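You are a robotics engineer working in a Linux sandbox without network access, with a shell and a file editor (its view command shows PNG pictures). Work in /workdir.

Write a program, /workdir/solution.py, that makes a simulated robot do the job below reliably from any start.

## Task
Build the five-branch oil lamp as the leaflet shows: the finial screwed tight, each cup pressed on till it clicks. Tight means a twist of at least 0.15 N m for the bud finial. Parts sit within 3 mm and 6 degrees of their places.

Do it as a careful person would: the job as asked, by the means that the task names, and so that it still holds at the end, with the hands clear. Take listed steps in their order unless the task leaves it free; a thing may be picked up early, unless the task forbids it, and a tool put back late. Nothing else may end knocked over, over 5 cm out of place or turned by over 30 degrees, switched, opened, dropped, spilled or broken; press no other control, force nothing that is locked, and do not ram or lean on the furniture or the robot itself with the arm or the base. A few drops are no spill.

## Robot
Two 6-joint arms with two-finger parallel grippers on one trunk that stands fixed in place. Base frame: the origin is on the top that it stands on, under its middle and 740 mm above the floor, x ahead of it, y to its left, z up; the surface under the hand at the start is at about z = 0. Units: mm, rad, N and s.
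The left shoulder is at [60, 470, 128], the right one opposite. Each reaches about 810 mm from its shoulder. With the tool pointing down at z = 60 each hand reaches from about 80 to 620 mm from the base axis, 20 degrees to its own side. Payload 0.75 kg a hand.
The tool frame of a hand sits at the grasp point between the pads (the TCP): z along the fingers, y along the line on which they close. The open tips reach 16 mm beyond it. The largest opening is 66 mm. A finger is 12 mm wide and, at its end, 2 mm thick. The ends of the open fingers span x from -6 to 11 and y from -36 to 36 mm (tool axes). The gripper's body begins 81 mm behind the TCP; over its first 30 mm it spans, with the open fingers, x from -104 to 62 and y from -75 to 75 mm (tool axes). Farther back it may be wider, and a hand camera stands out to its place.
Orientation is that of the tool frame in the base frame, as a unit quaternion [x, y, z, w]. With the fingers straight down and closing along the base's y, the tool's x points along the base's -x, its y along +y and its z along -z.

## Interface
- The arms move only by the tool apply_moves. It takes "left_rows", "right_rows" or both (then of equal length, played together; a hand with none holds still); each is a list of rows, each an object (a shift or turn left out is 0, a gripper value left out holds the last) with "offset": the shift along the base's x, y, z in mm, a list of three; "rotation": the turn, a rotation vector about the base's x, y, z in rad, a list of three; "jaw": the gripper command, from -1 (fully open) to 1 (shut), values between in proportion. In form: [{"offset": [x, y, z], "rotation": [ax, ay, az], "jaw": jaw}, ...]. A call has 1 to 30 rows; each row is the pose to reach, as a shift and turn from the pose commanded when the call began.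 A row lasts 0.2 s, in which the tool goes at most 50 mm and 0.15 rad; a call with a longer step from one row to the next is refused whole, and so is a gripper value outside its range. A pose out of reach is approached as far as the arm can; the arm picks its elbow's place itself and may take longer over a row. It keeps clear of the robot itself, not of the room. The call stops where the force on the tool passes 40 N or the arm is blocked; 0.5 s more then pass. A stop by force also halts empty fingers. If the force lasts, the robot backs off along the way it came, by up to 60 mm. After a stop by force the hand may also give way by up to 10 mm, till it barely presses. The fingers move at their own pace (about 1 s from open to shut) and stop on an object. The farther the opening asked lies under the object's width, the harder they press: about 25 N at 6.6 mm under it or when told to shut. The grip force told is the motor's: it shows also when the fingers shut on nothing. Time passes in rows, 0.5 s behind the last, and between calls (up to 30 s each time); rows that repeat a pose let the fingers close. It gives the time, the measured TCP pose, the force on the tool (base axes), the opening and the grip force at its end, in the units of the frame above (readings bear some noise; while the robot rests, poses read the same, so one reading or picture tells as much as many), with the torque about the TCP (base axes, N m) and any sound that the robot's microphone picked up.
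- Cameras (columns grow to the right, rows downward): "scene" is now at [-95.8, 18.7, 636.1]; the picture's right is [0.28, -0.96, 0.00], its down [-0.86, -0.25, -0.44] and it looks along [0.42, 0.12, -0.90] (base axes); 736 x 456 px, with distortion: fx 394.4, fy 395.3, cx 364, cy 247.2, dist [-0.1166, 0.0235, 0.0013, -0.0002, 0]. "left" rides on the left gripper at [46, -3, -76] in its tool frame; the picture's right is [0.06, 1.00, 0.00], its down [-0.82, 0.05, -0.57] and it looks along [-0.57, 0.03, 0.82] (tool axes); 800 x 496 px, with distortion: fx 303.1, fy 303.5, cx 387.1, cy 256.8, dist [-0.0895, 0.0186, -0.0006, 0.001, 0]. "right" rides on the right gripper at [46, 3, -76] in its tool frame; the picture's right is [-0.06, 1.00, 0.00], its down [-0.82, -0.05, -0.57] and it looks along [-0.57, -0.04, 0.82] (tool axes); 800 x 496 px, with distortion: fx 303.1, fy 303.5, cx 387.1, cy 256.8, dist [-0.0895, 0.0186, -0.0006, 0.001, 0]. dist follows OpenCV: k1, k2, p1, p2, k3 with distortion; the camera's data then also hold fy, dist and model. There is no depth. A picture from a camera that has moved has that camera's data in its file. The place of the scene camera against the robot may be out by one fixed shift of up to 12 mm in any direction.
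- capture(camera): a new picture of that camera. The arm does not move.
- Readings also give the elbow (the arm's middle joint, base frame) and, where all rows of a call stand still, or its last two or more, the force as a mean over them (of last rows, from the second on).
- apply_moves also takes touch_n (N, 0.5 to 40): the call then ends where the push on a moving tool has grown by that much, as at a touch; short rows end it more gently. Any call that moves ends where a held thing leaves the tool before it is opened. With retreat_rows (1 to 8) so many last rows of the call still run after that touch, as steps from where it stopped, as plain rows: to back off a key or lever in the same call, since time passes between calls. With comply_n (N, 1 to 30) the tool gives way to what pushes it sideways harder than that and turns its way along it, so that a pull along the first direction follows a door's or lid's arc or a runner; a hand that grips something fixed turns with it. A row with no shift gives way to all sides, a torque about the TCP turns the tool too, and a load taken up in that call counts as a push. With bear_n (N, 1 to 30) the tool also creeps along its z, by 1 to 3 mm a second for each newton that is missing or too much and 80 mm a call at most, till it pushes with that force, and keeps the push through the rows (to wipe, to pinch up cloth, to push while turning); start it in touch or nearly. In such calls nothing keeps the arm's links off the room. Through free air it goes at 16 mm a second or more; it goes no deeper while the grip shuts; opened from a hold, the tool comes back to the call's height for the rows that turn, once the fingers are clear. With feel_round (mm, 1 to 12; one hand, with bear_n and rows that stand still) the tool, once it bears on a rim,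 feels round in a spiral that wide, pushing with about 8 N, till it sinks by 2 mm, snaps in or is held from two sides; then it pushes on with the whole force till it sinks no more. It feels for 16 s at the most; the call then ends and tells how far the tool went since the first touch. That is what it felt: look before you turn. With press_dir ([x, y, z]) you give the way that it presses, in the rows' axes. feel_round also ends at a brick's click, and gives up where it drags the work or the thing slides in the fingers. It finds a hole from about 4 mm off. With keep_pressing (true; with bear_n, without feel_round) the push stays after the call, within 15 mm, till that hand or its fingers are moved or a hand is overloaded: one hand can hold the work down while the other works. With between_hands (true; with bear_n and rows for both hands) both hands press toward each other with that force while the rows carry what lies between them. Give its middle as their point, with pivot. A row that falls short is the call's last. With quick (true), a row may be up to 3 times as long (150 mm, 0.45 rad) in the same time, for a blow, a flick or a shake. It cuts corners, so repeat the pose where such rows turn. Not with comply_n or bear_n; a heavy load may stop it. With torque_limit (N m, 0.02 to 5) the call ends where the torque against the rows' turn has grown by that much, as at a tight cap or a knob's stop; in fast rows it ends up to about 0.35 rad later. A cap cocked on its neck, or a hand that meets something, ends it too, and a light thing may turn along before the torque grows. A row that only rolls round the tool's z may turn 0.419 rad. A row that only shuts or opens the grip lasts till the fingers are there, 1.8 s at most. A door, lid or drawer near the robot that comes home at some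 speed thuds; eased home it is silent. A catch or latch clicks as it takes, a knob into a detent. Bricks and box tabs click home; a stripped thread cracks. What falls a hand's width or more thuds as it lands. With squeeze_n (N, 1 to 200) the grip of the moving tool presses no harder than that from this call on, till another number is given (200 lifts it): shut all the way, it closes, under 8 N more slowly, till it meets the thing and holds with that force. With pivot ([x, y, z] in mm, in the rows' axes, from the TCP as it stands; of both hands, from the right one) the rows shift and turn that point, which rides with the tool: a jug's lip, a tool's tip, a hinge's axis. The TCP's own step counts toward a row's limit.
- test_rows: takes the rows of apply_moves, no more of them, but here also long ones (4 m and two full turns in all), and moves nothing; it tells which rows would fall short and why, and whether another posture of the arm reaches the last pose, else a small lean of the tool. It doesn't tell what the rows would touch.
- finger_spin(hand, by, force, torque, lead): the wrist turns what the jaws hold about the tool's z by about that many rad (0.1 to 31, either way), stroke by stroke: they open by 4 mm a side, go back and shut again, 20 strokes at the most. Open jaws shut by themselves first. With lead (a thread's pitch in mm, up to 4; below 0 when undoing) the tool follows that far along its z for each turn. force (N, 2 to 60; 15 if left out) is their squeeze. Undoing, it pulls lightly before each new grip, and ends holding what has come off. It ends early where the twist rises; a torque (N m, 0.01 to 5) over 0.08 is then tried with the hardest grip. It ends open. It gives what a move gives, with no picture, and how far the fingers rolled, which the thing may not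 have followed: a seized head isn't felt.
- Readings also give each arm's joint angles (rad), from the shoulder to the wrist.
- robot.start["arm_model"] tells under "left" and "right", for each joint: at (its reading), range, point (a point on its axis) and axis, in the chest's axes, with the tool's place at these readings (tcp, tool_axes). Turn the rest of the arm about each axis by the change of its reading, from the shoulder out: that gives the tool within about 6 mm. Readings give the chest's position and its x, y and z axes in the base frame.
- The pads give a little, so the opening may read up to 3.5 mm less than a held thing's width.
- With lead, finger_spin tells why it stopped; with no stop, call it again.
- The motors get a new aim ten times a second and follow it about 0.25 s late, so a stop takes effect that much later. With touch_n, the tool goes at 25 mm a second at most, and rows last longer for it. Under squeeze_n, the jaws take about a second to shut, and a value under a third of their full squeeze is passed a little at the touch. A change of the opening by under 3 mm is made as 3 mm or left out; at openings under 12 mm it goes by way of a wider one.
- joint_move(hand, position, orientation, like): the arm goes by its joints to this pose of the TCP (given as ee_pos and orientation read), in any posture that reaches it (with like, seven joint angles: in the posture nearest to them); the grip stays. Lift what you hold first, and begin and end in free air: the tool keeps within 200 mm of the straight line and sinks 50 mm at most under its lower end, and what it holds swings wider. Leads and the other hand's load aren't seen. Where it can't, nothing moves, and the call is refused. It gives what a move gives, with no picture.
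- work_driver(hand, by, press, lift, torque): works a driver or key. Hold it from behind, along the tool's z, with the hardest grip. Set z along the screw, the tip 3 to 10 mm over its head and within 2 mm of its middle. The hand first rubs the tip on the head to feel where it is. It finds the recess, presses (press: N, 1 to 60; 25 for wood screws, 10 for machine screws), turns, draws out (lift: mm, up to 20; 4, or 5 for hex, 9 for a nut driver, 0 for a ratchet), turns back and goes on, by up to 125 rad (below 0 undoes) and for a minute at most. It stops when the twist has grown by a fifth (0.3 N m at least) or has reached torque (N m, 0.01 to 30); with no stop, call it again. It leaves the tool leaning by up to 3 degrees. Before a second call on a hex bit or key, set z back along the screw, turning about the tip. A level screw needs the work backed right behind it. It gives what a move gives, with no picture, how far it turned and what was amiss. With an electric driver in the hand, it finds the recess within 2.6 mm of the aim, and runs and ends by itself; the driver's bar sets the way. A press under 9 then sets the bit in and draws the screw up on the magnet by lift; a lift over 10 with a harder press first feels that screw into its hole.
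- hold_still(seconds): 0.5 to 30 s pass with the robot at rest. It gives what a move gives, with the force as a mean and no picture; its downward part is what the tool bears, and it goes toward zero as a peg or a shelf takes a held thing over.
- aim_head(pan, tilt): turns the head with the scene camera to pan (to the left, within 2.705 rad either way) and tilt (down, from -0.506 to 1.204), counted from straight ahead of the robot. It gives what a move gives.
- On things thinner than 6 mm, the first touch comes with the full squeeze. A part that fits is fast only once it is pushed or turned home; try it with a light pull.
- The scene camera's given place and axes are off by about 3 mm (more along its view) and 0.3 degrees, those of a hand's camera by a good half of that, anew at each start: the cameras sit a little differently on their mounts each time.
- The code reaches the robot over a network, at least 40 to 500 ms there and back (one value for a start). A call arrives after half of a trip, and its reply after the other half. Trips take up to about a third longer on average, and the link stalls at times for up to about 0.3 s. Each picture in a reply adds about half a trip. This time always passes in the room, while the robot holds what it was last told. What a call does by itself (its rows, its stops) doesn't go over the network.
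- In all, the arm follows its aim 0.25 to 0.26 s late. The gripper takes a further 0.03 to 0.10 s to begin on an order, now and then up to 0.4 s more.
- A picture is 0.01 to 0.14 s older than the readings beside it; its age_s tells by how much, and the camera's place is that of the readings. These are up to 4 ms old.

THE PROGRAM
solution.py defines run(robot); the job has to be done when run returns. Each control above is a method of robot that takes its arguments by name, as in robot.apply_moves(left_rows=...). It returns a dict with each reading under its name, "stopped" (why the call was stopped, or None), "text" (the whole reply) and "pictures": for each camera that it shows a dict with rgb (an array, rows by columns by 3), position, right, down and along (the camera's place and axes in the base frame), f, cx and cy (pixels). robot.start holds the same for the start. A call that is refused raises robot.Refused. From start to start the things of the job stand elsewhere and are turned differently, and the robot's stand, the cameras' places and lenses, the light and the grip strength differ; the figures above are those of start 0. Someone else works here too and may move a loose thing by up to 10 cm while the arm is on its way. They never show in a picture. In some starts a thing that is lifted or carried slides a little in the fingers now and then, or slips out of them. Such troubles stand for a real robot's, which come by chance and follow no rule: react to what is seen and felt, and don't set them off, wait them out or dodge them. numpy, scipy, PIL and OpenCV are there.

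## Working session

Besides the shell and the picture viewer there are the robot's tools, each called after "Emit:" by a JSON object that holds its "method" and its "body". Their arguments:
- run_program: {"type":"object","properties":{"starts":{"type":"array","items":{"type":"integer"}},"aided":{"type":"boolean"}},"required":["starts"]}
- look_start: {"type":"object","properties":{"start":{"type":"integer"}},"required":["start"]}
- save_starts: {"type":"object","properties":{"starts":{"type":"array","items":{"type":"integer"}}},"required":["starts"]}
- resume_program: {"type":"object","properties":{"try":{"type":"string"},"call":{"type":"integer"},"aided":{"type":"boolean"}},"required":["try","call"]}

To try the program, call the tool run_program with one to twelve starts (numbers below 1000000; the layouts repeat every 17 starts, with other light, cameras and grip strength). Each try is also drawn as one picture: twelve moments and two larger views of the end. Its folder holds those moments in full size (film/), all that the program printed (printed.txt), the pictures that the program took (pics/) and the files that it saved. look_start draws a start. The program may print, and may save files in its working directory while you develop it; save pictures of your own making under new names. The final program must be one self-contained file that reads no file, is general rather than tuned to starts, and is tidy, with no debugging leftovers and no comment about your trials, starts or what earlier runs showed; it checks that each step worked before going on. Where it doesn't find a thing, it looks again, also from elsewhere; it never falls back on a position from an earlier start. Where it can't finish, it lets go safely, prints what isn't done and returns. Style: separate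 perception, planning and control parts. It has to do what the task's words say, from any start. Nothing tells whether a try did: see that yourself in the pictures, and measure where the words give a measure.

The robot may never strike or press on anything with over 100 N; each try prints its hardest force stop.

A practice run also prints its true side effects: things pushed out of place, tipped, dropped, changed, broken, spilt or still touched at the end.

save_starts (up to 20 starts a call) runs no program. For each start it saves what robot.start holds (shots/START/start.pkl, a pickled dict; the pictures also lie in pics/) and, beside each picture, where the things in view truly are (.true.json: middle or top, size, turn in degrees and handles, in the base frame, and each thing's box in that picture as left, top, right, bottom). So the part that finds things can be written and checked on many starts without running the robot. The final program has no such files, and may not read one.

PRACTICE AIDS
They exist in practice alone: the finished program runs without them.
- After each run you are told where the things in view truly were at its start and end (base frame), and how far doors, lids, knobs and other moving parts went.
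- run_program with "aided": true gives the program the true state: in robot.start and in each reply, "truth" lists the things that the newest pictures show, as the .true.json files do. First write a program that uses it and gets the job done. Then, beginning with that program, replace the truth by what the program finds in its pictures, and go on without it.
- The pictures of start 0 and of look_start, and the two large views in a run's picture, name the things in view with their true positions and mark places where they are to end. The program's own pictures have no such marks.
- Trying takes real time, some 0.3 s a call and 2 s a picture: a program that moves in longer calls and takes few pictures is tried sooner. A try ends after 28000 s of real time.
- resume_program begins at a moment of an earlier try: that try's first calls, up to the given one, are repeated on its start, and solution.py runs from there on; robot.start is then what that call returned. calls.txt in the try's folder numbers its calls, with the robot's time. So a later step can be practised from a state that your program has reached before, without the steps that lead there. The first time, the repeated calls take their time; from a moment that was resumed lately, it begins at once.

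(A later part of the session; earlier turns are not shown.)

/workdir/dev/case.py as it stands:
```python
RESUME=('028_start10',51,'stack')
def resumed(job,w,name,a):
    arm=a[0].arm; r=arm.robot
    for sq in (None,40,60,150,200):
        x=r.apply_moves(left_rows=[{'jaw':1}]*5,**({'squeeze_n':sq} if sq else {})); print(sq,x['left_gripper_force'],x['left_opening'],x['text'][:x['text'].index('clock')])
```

```bash
cd /workdir && echo "RESUME=None" > dev/case.py && wc -l src/*.py && cat src/10_geometry.py src/15_kinematics.py src/20_solids.py src/30_parts.py
```

```text
   113 src/10_geometry.py
    68 src/15_kinematics.py
   271 src/20_solids.py
    86 src/30_parts.py
   271 src/40_vision.py
   206 src/50_finding.py
   172 src/55_bench.py
    63 src/60_grips.py
   305 src/65_planning.py
   160 src/70_control.py
   301 src/80_skills.py
    37 src/90_job.py
  2053 total
from collections import namedtuple

import cv2
import numpy as np
from scipy.optimize import linear_sum_assignment
from scipy.sparse.csgraph import dijkstra
from scipy.spatial import ConvexHull
from scipy.spatial.transform import Rotation

# ======================================================================================
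# Geometry: poses are 4 x 4 matrices; twists are (shift, rotation vector). mm and rad.
# ======================================================================================

UP = np.array([0.0, 0.0, 1.0])
norm = np.linalg.norm


def unit(v):
    return v / np.maximum(norm(v, axis=-1, keepdims=True), 1e-9)


def wrap(angle):
    return (angle + np.pi) % (2 * np.pi) - np.pi


def ramp(value, low, high):
    return np.clip((value - low) / (high - low), 0, 1)


def evenly(count, span=2 * np.pi):
    return np.linspace(0, span, count, endpoint=False)


def heading(v):
    return np.arctan2(v[1], v[0])


def from_twist(twist):
    pose = np.eye(4)
    pose[:3, :3] = cv2.Rodrigues(np.array(twist[3:], float))[0]
    pose[:3, 3] = twist[:3]
    return pose


def to_twist(pose):
    return np.r_[pose[:3, 3], Rotation.from_matrix(pose[:3, :3]).as_rotvec()]


def shift(x=0.0, y=0.0, z=0.0):
    return from_twist([x, y, z, 0, 0, 0])


def turn(x=0.0, y=0.0, z=0.0):
    return from_twist([0, 0, 0, x, y, z])


def inverse(pose):
    result = np.eye(4)
    result[:3, :3] = pose[:3, :3].T
    result[:3, 3] = -pose[:3, 3] @ pose[:3, :3]
    return result


def apply(pose, points):
    return np.asarray(points, float) @ pose[:3, :3].T + pose[:3, 3]


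def difference(goal, pose):
    """The shift and the turn, both in base axes, that lead from pose to goal."""
    return np.r_[goal[:3, 3] - pose[:3, 3], to_twist(goal @ inverse(pose))[3:]]


def displaced(pose, step):
    """The pose after a shift and a turn about its own origin, both in base axes."""
    result = from_twist(step)
    result[:3, :3] = result[:3, :3] @ pose[:3, :3]
    result[:3, 3] += pose[:3, 3]
    return result


def lean(pose):
    return np.arccos(np.clip(pose[2, 2], -1, 1))


def adjoint(pose):
    """Carries twists from the pose's own frame into the frame that it is given in."""
    axes = pose[:3, :3]
    return np.block([[axes, np.cross(pose[:3, 3], axes.T).T], [np.zeros((3, 3)), axes]])


class Frame:
    """A pose that may ride on another frame."""

    def __init__(self, pose, parent=None):
        self.pose, self.parent = pose, parent

    @property
    def world(self):
        return self.pose if self.parent is None else self.parent.world @ self.pose

    def chain(self):
        return [self] + ([] if self.parent is None else self.parent.chain())

    def attach(self, parent, world=None):
        world = self.world if world is None else world
        self.pose = world if parent is None else inverse(parent.world) @ world
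        self.parent = parent

    def doubt(self, shifts, turns, about=None):
        """How the frame may be off: a twist of one standard deviation for each axis of a world pose."""
        sigma = np.r_[np.broadcast_to(shifts, 3), np.broadcast_to(turns, 3)]
        columns = np.diag(sigma)[:, sigma > 0]
        return {self: columns if about is None else adjoint(inverse(self.world) @ about) @ columns}
class Linkage:
    """One arm. Its joints: waist, shoulder, elbow, forearm roll, wrist pitch, wrist roll.

    The errors are those of the six joint readings, of the arm's stand and of its camera's mount.
    """

    UPPER_ARM, CROOK = np.hypot(300.0, 59.55), np.arctan2(59.55, 300.0)
    FOREARM, HAND = 300.0, 199.7
    LOWEST = np.array([-2.3, -1.3, 0.56, -2.4, 0.25, -2.92])
    HIGHEST = np.array([2.3, 1.15, 2.75, 2.4, 2.1, 2.92])
    USUAL_ERRORS = np.r_[0.03, 0.015, 0.015, 0.07, 0.02, 0.035,
                         4, 4, 4, 0.006, 0.006, 0.001,
                         1.6, 1.6, 1.6, 0.003, 0.003, 0.003]

    def __init__(self, shoulder, mount=np.eye(4), errors=0 * USUAL_ERRORS):
        self.shoulder, self.mount, self.errors = np.array(shoulder, float), mount, errors
        self.stand = shift(*shoulder) @ from_twist(errors[6:12])

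    def corrected(self, change):
        return Linkage(self.shoulder, self.mount, self.errors + change)

    def frames(self, joints):
        """The poses of upper arm, forearm and tool; each has its z along the link."""
        waist, shoulder, elbow, twist, pitch, roll = joints + self.errors[:6]
        upper = self.stand @ turn(z=waist) @ turn(y=shoulder + self.CROOK)
        fore = upper @ from_twist([0, 0, self.UPPER_ARM, 0, elbow - self.CROOK, 0])
        wrist = fore @ from_twist([0, 0, self.FOREARM, 0, 0, twist]) @ turn(y=pitch)
        return upper, fore, wrist @ from_twist([0, 0, self.HAND, 0, 0, roll])

    def pose(self, joints):
        return self.frames(joints)[2]

    def camera(self, joints):
        return self.pose(joints) @ self.mount @ from_twist(self.errors[12:])

    def joints(self, poses):
        """Joint angles for one tool pose or a stack of them; out of reach the arm is straight."""
        poses = inverse(self.stand) @ poses
        x, y, z = np.moveaxis(poses[..., :3, 3] - self.HAND * poses[..., :3, 2], -1, 0)
        a, b = self.UPPER_ARM, self.FOREARM
        bend = np.arccos(np.clip((x * x + y * y + z * z - a * a - b * b) / (2 * a * b), -1, 1))
        upper = np.arctan2(np.hypot(x, y), z) - np.arctan2(b * np.sin(bend), a + b * np.cos(bend))
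        waist, fore = np.arctan2(y, x), upper + bend
        along = np.stack([np.sin(fore) * np.cos(waist), np.sin(fore) * np.sin(waist), np.cos(fore)], -1)
        across = np.stack([-np.sin(waist), np.cos(waist), 0 * waist], -1)
        wrist = np.stack([np.cross(across, along), across, along], -2) @ poses[..., :3, :3]
        return np.stack([waist, upper - self.CROOK, bend + self.CROOK,
                         np.arctan2(wrist[..., 1, 2], wrist[..., 0, 2]), np.arccos(np.clip(wrist[..., 2, 2], -1, 1)),
                         np.arctan2(wrist[..., 2, 1], -wrist[..., 2, 0])], -1) - self.errors[:6]

    def levers(self, joints):
        """How far the wrist lies out from the shoulder and from the elbow."""
        fore = self.FOREARM * np.sin(joints[..., 1] + joints[..., 2])
        return self.UPPER_ARM * np.sin(joints[..., 1] + self.CROOK) + fore, fore

    def leeway(self, joints):
        """How far the nearest joint is from its limit; the hand must pass forearm and shoulder."""
        forearm = np.maximum(2.5 - abs(joints[..., 5]), 1.75 - joints[..., 4])
        shoulder = (self.levers(joints)[0] - 170) / self.FOREARM
        return np.min([(joints - self.LOWEST).min(-1), (self.HIGHEST - joints).min(-1), forearm, shoulder], axis=0)

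    def bearing(self, point):
        return heading(point - self.shoulder)

    def posture(self, bearing, distance, height, pitch=0.0, sway=0.0, roll=0.0):
        """Joint angles that put the tool, pointing about downward, so far from the shoulder."""
        return self.joints(from_twist([*self.shoulder[:2], height, 0, 0, bearing]) @ shift(x=distance)
                           @ turn(y=np.pi - pitch) @ turn(x=sway) @ turn(z=roll))
# ======================================================================================
# Shapes: what the parts look like and what room they take
# ======================================================================================

PLAIN, BRASS, DARK = range(3)  # edge kinds: any contrast, brass outline, dark on its outer side
CREASE = np.cos(np.radians(38))


class Solid:
    """A body made from a flat, counter-clockwise outline."""

    CELL, BORDER = 0.25, 2.0

    def __init__(self, outline, dark=(), brass=True):
        self.outline = np.array(outline, float)
        self.brass = brass
        self.sides = np.roll(self.outline, -1, 0) - self.outline
        self.normals = unit(self.sides[:, ::-1] * [1, -1])
        self.before = np.roll(self.normals, 1, 0)
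        self.convex = (self.before * self.sides).sum(1) < 0
        self.sharp = (self.before * self.normals).sum(1) < CREASE
        self.dark = np.isin(np.arange(len(self.outline)), dark)
        self.low, self.high = self.outline.min(0), self.outline.max(0)
        cells = (self.outline - self.low + self.BORDER) / self.CELL
        size = np.int32(cells.max(0) + self.BORDER / self.CELL) + 2
        inside = cv2.fillPoly(np.zeros(size[::-1], np.uint8), [np.int32(cells * 16)], 1, shift=4)
        self.field = self.CELL * (cv2.distanceTransform(1 - inside, cv2.DIST_L2, 5)
                                  - cv2.distanceTransform(inside, cv2.DIST_L2, 5) + inside)

    def flat_distance(self, a, b):
        near_a, near_b = (np.clip(v, low - self.BORDER, high + self.BORDER)
                          for v, low, high in zip((a, b), self.low, self.high))
        column, row = (np.int32((v - low + self.BORDER) / self.CELL + 0.5)
                       for v, low in zip((near_a, near_b), self.low))
        return self.field[row, column] + np.hypot(a - near_a, b - near_b)

    def along_sides(self, spacing):
        """Evenly spaced points of the outline and the side that each lies on."""
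        ends = np.cumsum(norm(self.sides, axis=1))
        way = np.arange(min(spacing, ends[-1]) / 2, ends[-1], spacing)
        side = np.searchsorted(ends, way)
        corners = self.outline[side] + self.sides[side]
        return corners - unit(self.sides[side]) * (ends[side] - way)[:, None], side

    def corner_edges(self, eye, points, tangents, first, second, sharp, convex, shade):
        """Of edges between two faces, those that can show: points, tangents, outsides, kinds."""
        front = [((eye - points) * n).sum(1) > 0 for n in (first, second)]
        contour = (front[0] != front[1]) & convex
        keep = contour | (front[0] & front[1] & (sharp | (shade != 0)))
        outside = np.where(front[0][:, None], np.cross(first, tangents), np.cross(tangents, second))
        border = ~contour & (shade != 0)
        outside[border] *= shade[border, None]
        kinds = np.where(border, DARK, np.where(contour & self.brass & (shade == 0), BRASS, PLAIN))
        return points[keep], tangents[keep], outside[keep], kinds[keep]


class Lathe(Solid):
    """An outline of (radius, z) turned about the upright axis through (x, 0)."""

    def __init__(self, outline, x=0.0, **looks):
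        super().__init__(outline, **looks)
        self.centre = np.array([x, 0.0, 0.0])
        radius = self.high[0]
        self.box = self.centre + [[-radius, -radius, self.low[1]], [radius, radius, self.high[1]]]

    def distance(self, points):
        radius = np.hypot(points[..., 0] - self.centre[0], points[..., 1])
        return self.flat_distance(np.maximum(radius, 1.0), points[..., 2])

    @staticmethod
    def spun(flat, angles):
        return np.c_[flat[:, 0] * np.cos(angles), flat[:, 0] * np.sin(angles), flat[:, 1]]

    @staticmethod
    def rings(radii, spacing):
        counts = np.int32(np.ceil(np.pi * radii / spacing)) * 2
        angles = np.concatenate([np.linspace(0, 2 * np.pi, n, endpoint=False) for n in counts])
        return np.repeat(np.arange(len(radii)), counts), angles

    def surface(self, spacing):
        flat = np.r_[self.along_sides(spacing)[0], self.outline[self.sharp & self.convex]]
        ring, angles = self.rings(flat[:, 0], spacing)
        return self.spun(flat[ring], angles) + self.centre

    def edges(self, eye, spacing):
        ring, angles = self.rings(self.outline[:, 0], spacing)
        shade = np.int32(self.dark) - np.roll(self.dark, 1)
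        found = [self.corner_edges(
            eye, self.spun(self.outline[ring], angles) + self.centre,
            np.c_[-np.sin(angles), np.cos(angles), 0 * angles],
            self.spun(self.before[ring], angles), self.spun(self.normals[ring], angles),
            self.sharp[ring], self.convex[ring], shade[ring])]
        flat, side = self.along_sides(spacing)
        eye = eye - self.centre
        across, upward = self.normals[side].T
        grazing = (flat[:, 0] - upward * (eye[2] - flat[:, 1]) / np.maximum(across, 1e-6)) \
            / max(norm(eye[:2]), 1e-6)
        keep = (across > 0.05) & (abs(grazing) < 0.95)
        flat, side = flat[keep], side[keep]
        for sign in (-1, 1):
            angles = heading(eye) + sign * np.arccos(grazing[keep])
            found.append((self.spun(flat, angles) + self.centre,
                          self.spun(unit(self.sides[side]), angles),
                          self.spun(self.normals[side], angles),
                          np.where(self.brass & ~self.dark[side], BRASS, PLAIN)))
        return found


class Faceted(Lathe):
    """A turned outline that is cut into flat facets."""

    def __init__(self, outline, facets):
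        super().__init__(outline)
        self.facets = facets

    def distance(self, points):
        return super().distance(points) + 0.7

    def edges(self, eye, spacing):
        half = np.pi / self.facets
        flat, side = self.along_sides(spacing)
        counts = np.int32(np.ceil(2 * half * self.outline[:, 0] / spacing))
        ring = np.repeat(np.arange(len(counts)), counts)
        share = np.concatenate([(np.arange(n) + 0.5) / max(n, 1) for n in counts])[:, None]
        never, found = np.zeros(len(side), bool), []
        for angle in 2 * half * np.arange(self.facets):
            ridge, middle = np.full(len(side), angle), np.full(len(ring), angle + half)
            found.append(self.corner_edges(
                eye, self.spun(flat, ridge), -self.spun(unit(self.sides[side]), ridge),
                self.spun(self.normals[side], ridge - half), self.spun(self.normals[side], ridge + half),
                never, ~never, 0 * side))
            ends = [self.spun(self.outline[ring], middle + sign * half) for sign in (-1, 1)]
            found.append(self.corner_edges(
                eye, ends[0] + share * (ends[1] - ends[0]), unit(ends[1] - ends[0]),
                self.spun(self.before[ring], middle), self.spun(self.normals[ring], middle),
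                self.sharp[ring], self.convex[ring], 0 * ring))
        return found


class Prism(Solid):
    """An outline of (x, z) drawn out to both sides along y."""

    def __init__(self, outline, half, **looks):
        super().__init__(outline, **looks)
        self.half = half
        self.box = np.array([[self.low[0], -half, self.low[1]], [self.high[0], half, self.high[1]]])

    def distance(self, points):
        flat = self.flat_distance(points[..., 0], points[..., 2])
        deep = abs(points[..., 1]) - self.half
        return np.where((flat > 0) & (deep > 0), np.hypot(flat, deep), np.maximum(flat, deep))

    @staticmethod
    def raised(flat, y=0.0):
        return np.c_[flat[:, 0], np.broadcast_to(y, len(flat)), flat[:, 1]]

    def surface(self, spacing):
        flat = np.r_[self.along_sides(spacing)[0], self.outline[self.sharp & self.convex]]
        layers = np.linspace(-self.half, self.half, int(2 * self.half / spacing) + 2)
        return np.concatenate([self.raised(flat, y) for y in layers])

    def edges(self, eye, spacing):
        flat, side = self.along_sides(spacing)
        every, found = np.ones(len(side), bool), []
        for sign in (-1, 1):
            wall, face = self.raised(self.normals[side]), self.raised(0 * flat, sign)
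            found.append(self.corner_edges(eye, self.raised(flat, sign * self.half),
                                           np.cross(face, wall), wall, face, every, every, 0 * side))
        count = int(np.ceil(2 * self.half / spacing))
        corner = np.repeat(np.arange(len(self.outline)), count)
        y = np.tile(((np.arange(count) + 0.5) * 2 / count - 1) * self.half, len(self.outline))
        found.append(self.corner_edges(
            eye, self.raised(self.outline[corner], y), self.raised(0 * self.outline[corner], 1),
            self.raised(self.before[corner]), self.raised(self.normals[corner]),
            self.sharp[corner], self.convex[corner], 0 * corner))
        return found


class Hull:
    """A convex body that takes room and blocks the sight but is not looked for."""

    def __init__(self, *layers):
        """Each layer is a rectangle: (x from, x to, y from, y to, z)."""
        corners = np.array([(x, y, layer[4]) for layer in layers for x in layer[:2] for y in layer[2:4]], float)
        hull = ConvexHull(corners)
        self.planes = np.unique(hull.equations.round(6), axis=0)
        self.triangles = corners[hull.simplices]
        self.box = np.array([corners.min(0), corners.max(0)])

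    def distance(self, points):
        return (points @ self.planes[:, :3].T + self.planes[:, 3]).max(-1)

    def surface(self, spacing):
        n = int(2 * norm(self.box[1] - self.box[0]) / spacing)
        shares = np.array([(i, j, n - i - j) for i in range(n + 1) for j in range(n + 1 - i)]) / n
        points = (shares @ self.triangles).reshape(-1, 3)
        points = points[np.argsort(-norm(points - self.box.mean(0), axis=1))]
        return points[np.unique(np.round(points / spacing), axis=0, return_index=True)[1]]


def block(x, y, z):
    return Hull(*[(*x, *y, level) for level in z])


class Shape:
    """Solids, and the dark mouths of square sockets in a face that looks up.

    Period is the turn about z after which it looks the same (0: any turn). Rests are the
    turns about x and y in which it can lie on a level top, the usual one first.
    """

    SOCKET_MOUTH = 7.2

    def __init__(self, name, solids, period=0.0, rests=((0, 0),), sockets=(), spacing=5.0):
        self.name, self.solids, self.period, self.sockets = name, solids, period, sockets
        self.rests = [turn(y=y) @ turn(x=x) for x, y in rests]
        self.points = np.concatenate([solid.surface(spacing) for solid in solids])
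        self.low, self.high = self.points.min(0), self.points.max(0)
        self.middle = (self.low + self.high) / 2
        self.radius = norm(self.points - self.middle, axis=1).max()

    def distance(self, points):
        return np.min([solid.distance(points) for solid in self.solids], axis=0)

    def edges(self, eye, spacing):
        found = [edges for solid in self.solids for edges in solid.edges(eye, spacing)]
        count = int(np.ceil(1.5 * self.SOCKET_MOUTH / spacing))
        rim = np.c_[np.full(count, 0.5), np.linspace(-0.45, 0.45, count + 2)[1:-1], np.zeros(count)]
        for socket in self.sockets:
            if eye[2] > socket[2, 3]:
                for quarter in range(4):
                    side = socket @ turn(z=quarter * np.pi / 2)
                    found.append((apply(side, rim * self.SOCKET_MOUTH), np.tile(side[:3, 1], (count, 1)),
                                  np.tile(-side[:3, 0], (count, 1)), np.full(count, DARK)))
        return [np.concatenate(column) for column in zip(*found)]

    def hides(self, eye, points, margin=-0.3):
        """Which of the lines of sight from the eye to the points pass through the shape."""
        hidden = np.zeros(len(points), bool)
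        rays = unit(eye - points)
        rays[rays == 0] = 1e-9
        for solid in self.solids:
            box = solid.box + [[-margin], [margin]]
            cuts = (box[:, None] - points) / rays
            near = np.maximum(cuts.min(0).max(1), 0)
            far = np.minimum(cuts.max(0).min(1), norm(eye - points, axis=1))
            hit = np.flatnonzero((far > near) & ~hidden)
            if len(hit):
                steps = np.linspace(near[hit], far[hit], min(int((far - near)[hit].max()) + 3, 48)).T
                samples = points[hit, None] + steps[..., None] * rays[hit, None]
                hidden[hit] = solid.distance(samples).min(1) < margin
        return hidden


class Body(Frame):
    """A shape at a pose."""

    def __init__(self, shape, pose, parent=None):
        super().__init__(pose, parent)
        self.shape = shape

    @property
    def middle(self):
        return apply(self.world, self.shape.middle)

    @property
    def points(self):
        return apply(self.world, self.shape.points)

    def distance(self, points):
        return self.shape.distance(apply(inverse(self.world), points))
# ======================================================================================
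# The lamp's parts and the robot's hand
# ======================================================================================

ROD_TOP = 200.0
TENON_LENGTH = 13.0
PIN_X, PIN_SEAT, PIN_TOP = 66.0, 27.3, 33.3
SOCKETS = [turn(z=2 * np.pi * k / 5) @ shift(21.5, 0, 15.1) for k in range(5)]

FOOT = Shape("lamp foot", [
    Lathe([(0, 0), (62, 0), (62, 4.9), (57.8, 5.9), (56.8, 7.9), (56, 9.6), (44.7, 14), (27.1, 23.8),
           (17.4, 32.1), (15.2, 35.9), (16.5, 38.5), (16.5, 39.6), (0, 39.6)], dark=[5]),
    Lathe([(0, 39.6), (3, 39.6), (3, ROD_TOP - 1), (2, ROD_TOP), (0, ROD_TOP)], brass=False)])
BULB = Shape("bulb stem", [
    Lathe([(3.3, 0), (14, 0), (14, 3.8), (10.3, 6.8), (15.2, 12.9), (17.5, 17.1), (18, 22), (17.1, 27.9),
           (14.2, 32.7), (10.4, 37.1), (14, 40.1), (14, 44), (4.1, 44), (3.3, 43.1)], dark=[13])],
    rests=[(0, 0), (0, 1.57)])
HUB = Shape("five-hole hub", [
    Lathe([(3.2, 0), (30, 0), (31, 1), (31, 13.8), (30, 15.1), (12, 15.1), (12, 31), (3.2, 31)], dark=[7])],
    period=2 * np.pi / 5, rests=[(0, 0), (0, 2.42), (0, np.pi)], sockets=SOCKETS)
BANDED = Shape("banded stem", [
    Lathe([(3.3, 0), (11.5, 0), (11.5, 4), (9, 6), (9, 11), (11.5, 13), (9, 15.5), (10.8, 18), (10.8, 34),
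           (9, 36.5), (11.5, 39), (9, 41), (9, 46), (11.5, 48), (11.5, 52), (4.1, 52), (3.3, 51)],
          dark=[7, 16])],
    rests=[(0, 0), (0, 1.57)])
BOWL = Shape("top bowl", [
    Lathe([(3.2, 0), (12.9, 0), (12.9, 3.3), (27.9, 11), (27.9, 19.6), (28.5, 19.7), (28.2, 21.3),
           (25.9, 21.3), (25.9, 13.5), (8, 10.5), (8, 22), (3.2, 22)], dark=[11])],
    rests=[(0, 0), (0, np.pi)])
FINIAL = Shape("bud finial", [
    Lathe([(0, 0), (11, 0), (8.1, 12.1), (0, 12.1)]),
    Faceted([(0, 12.1), (8.2, 12.1), (13, 16.9), (12.9, 29.6), (1, 52), (0, 52)], facets=8)],
    period=np.pi / 4, rests=[(0, 0), (0, 1.57)])
CUP = Shape("wick cup", [
    Lathe([(0, 0), (11.7, 0), (11.7, 1.4), (8, 6.9), (20.9, 14.8), (20.9, 24.4), (21.5, 24.6), (20.9, 26),
           (18.8, 26), (18.8, 17.1), (0, 12)])],
    rests=[(0, 0), (0, 1.01), (0, np.pi)])
BRANCH = Shape("scroll branch", [
    Prism([(-5, 0), (6.9, 0), (10.9, 1.3), (15, 3.7), (19, 7), (22.8, 9.9), (28, 11.4), (33.2, 10.3),
           (38.2, 6.5), (43.3, 3.6), (48.2, 1.6), (53, 0.8), (57.9, 1.4), (62.8, 3.4), (67, 6.6), (69.7, 11.9),
           (70.9, 18), (70.9, 22.6), (61.1, 22.6), (61.1, 18.2), (59.9, 13.9), (57.3, 11.5), (53.2, 10.5),
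           (48.1, 12.1), (43.1, 15.1), (38.3, 18.5), (33.2, 20.8), (27.9, 21), (22.9, 20.3), (17.6, 18.4),
           (12.8, 14.9), (9.2, 11.6), (5.7, 10), (-1.5, 10), (-5, 7.6)], half=5.0),
    Prism([(-3.35, -TENON_LENGTH), (3.35, -TENON_LENGTH), (3.35, 0), (-3.35, 0)], half=3.35),
    Lathe([(0, 21.1), (6, 21.1), (11, 25.2), (11, PIN_SEAT), (3, PIN_SEAT), (3, PIN_TOP - 1), (2, PIN_TOP),
           (0, PIN_TOP)], x=PIN_X)],
    period=2 * np.pi, rests=[(0, 0.26), (1.57, -0.12), (-1.57, -0.12), (np.pi, -0.3)])
BRANCH_ASTRIDE = turn(y=-0.1)  # with the tenon on the table and the belly on the board

KIT = [FOOT, BULB, HUB, BANDED, BOWL, FINIAL] + 5 * [BRANCH] + 5 * [CUP]  # in the leaflet's order
SEATS = {BULB: (FOOT, [shift(z=39.8)]), HUB: (FOOT, [shift(z=83.8)]), BANDED: (FOOT, [shift(z=114.8)]),
         BOWL: (FOOT, [shift(z=166.8)]), FINIAL: (FOOT, [shift(z=188.8)]),
         BRANCH: (HUB, SOCKETS), CUP: (BRANCH, [shift(PIN_X, 0, PIN_SEAT)])}
WEIGHTS = {BULB: 2.3, HUB: 4.0, BANDED: 1.3, BOWL: 1.5, FINIAL: 1.3, BRANCH: 0.9, CUP: 0.8}
# How loosely each part sits: shifts and turns in its own axes.
PLAY = {BULB: (0.3, 0), HUB: (0.3, [0, 0, 0.02]), BANDED: (0.3, 0), BOWL: (0.3, 0), FINIAL: (0.3, [0, 0, 0.05]),
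        BRANCH: (0.5, 0.02), CUP: (0.5, [0.02, 0.02, 0])}

BOARD_TOP = 20.0
BOARD = Shape("board", [Prism([(-55, 0), (55, 0), (55, BOARD_TOP), (-55, BOARD_TOP)], half=125)], spacing=7)
LEAFLET = Shape("leaflet", [Prism([(0, 0), (190, 0), (151, 260)], half=211, brass=False)], spacing=16)


def finger_shape(side):
    """One finger with its carriage, in the tool frame as it stands when the hand is shut."""
    blade = [(-2.5, 7.5, 0, 2, 16), (-16, 21, 2.5, 22, -25), (-27, 32, 4.5, 30, -58)]
    carriage = [(20, 27, 7, 28, -40), (20, 37, 7, 31, -50), (-20, 36, 7, 31, -60), (-20, 28, 7, 31, -80)]
    return Shape("finger", [Hull(*[(a, b, side * c, side * d, z) for a, b, c, d, z in layers])
                            for layers in (blade, carriage)])


FINGERS = {side: finger_shape(side) for side in (-1, 1)}
PALM = Shape("hand", [
    block((-22, 28), (-78, 78), (-110, -78)), block((-35, 32), (-20, 20), (-135, -85)),
    block((28, 62), (-12, 12), (-95, -72)), block((-115, -35), (-25, 25), (-145, -97)),
    block((-30, 30), (-30, 30), (-230, -135))], spacing=12)
PALM_CORNERS = PALM.points[ConvexHull(PALM.points).vertices]
UPPER_ARM = Shape("upper arm", [block((-80, 30), (-35, 35), (0, 330))], spacing=20)
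FOREARM = Shape("forearm", [block((-30, 30), (-35, 35), (-30, 300))], spacing=20)
ARM_BASE = Shape("arm base", [Lathe([(0, 0), (110, 0), (110, 14), (80, 14), (80, 90), (55, 160), (0, 160)])],
                 spacing=12)
MAST = Shape("mast", [Lathe([(0, 0), (58, 0), (58, 115), (0, 115)]),
                      Hull((-35, 35, -35, 35, 110), (-140, -60, -35, 35, 520))], spacing=12)
SHOULDERS = {"left": (60.0, 470.0, 128.0), "right": (60.0, -470.0, 128.0)}
OPEN = 66.0
PAD = np.array([2.5, 0.0, 10.0])  # the middle of the finger pads in the tool frame
```

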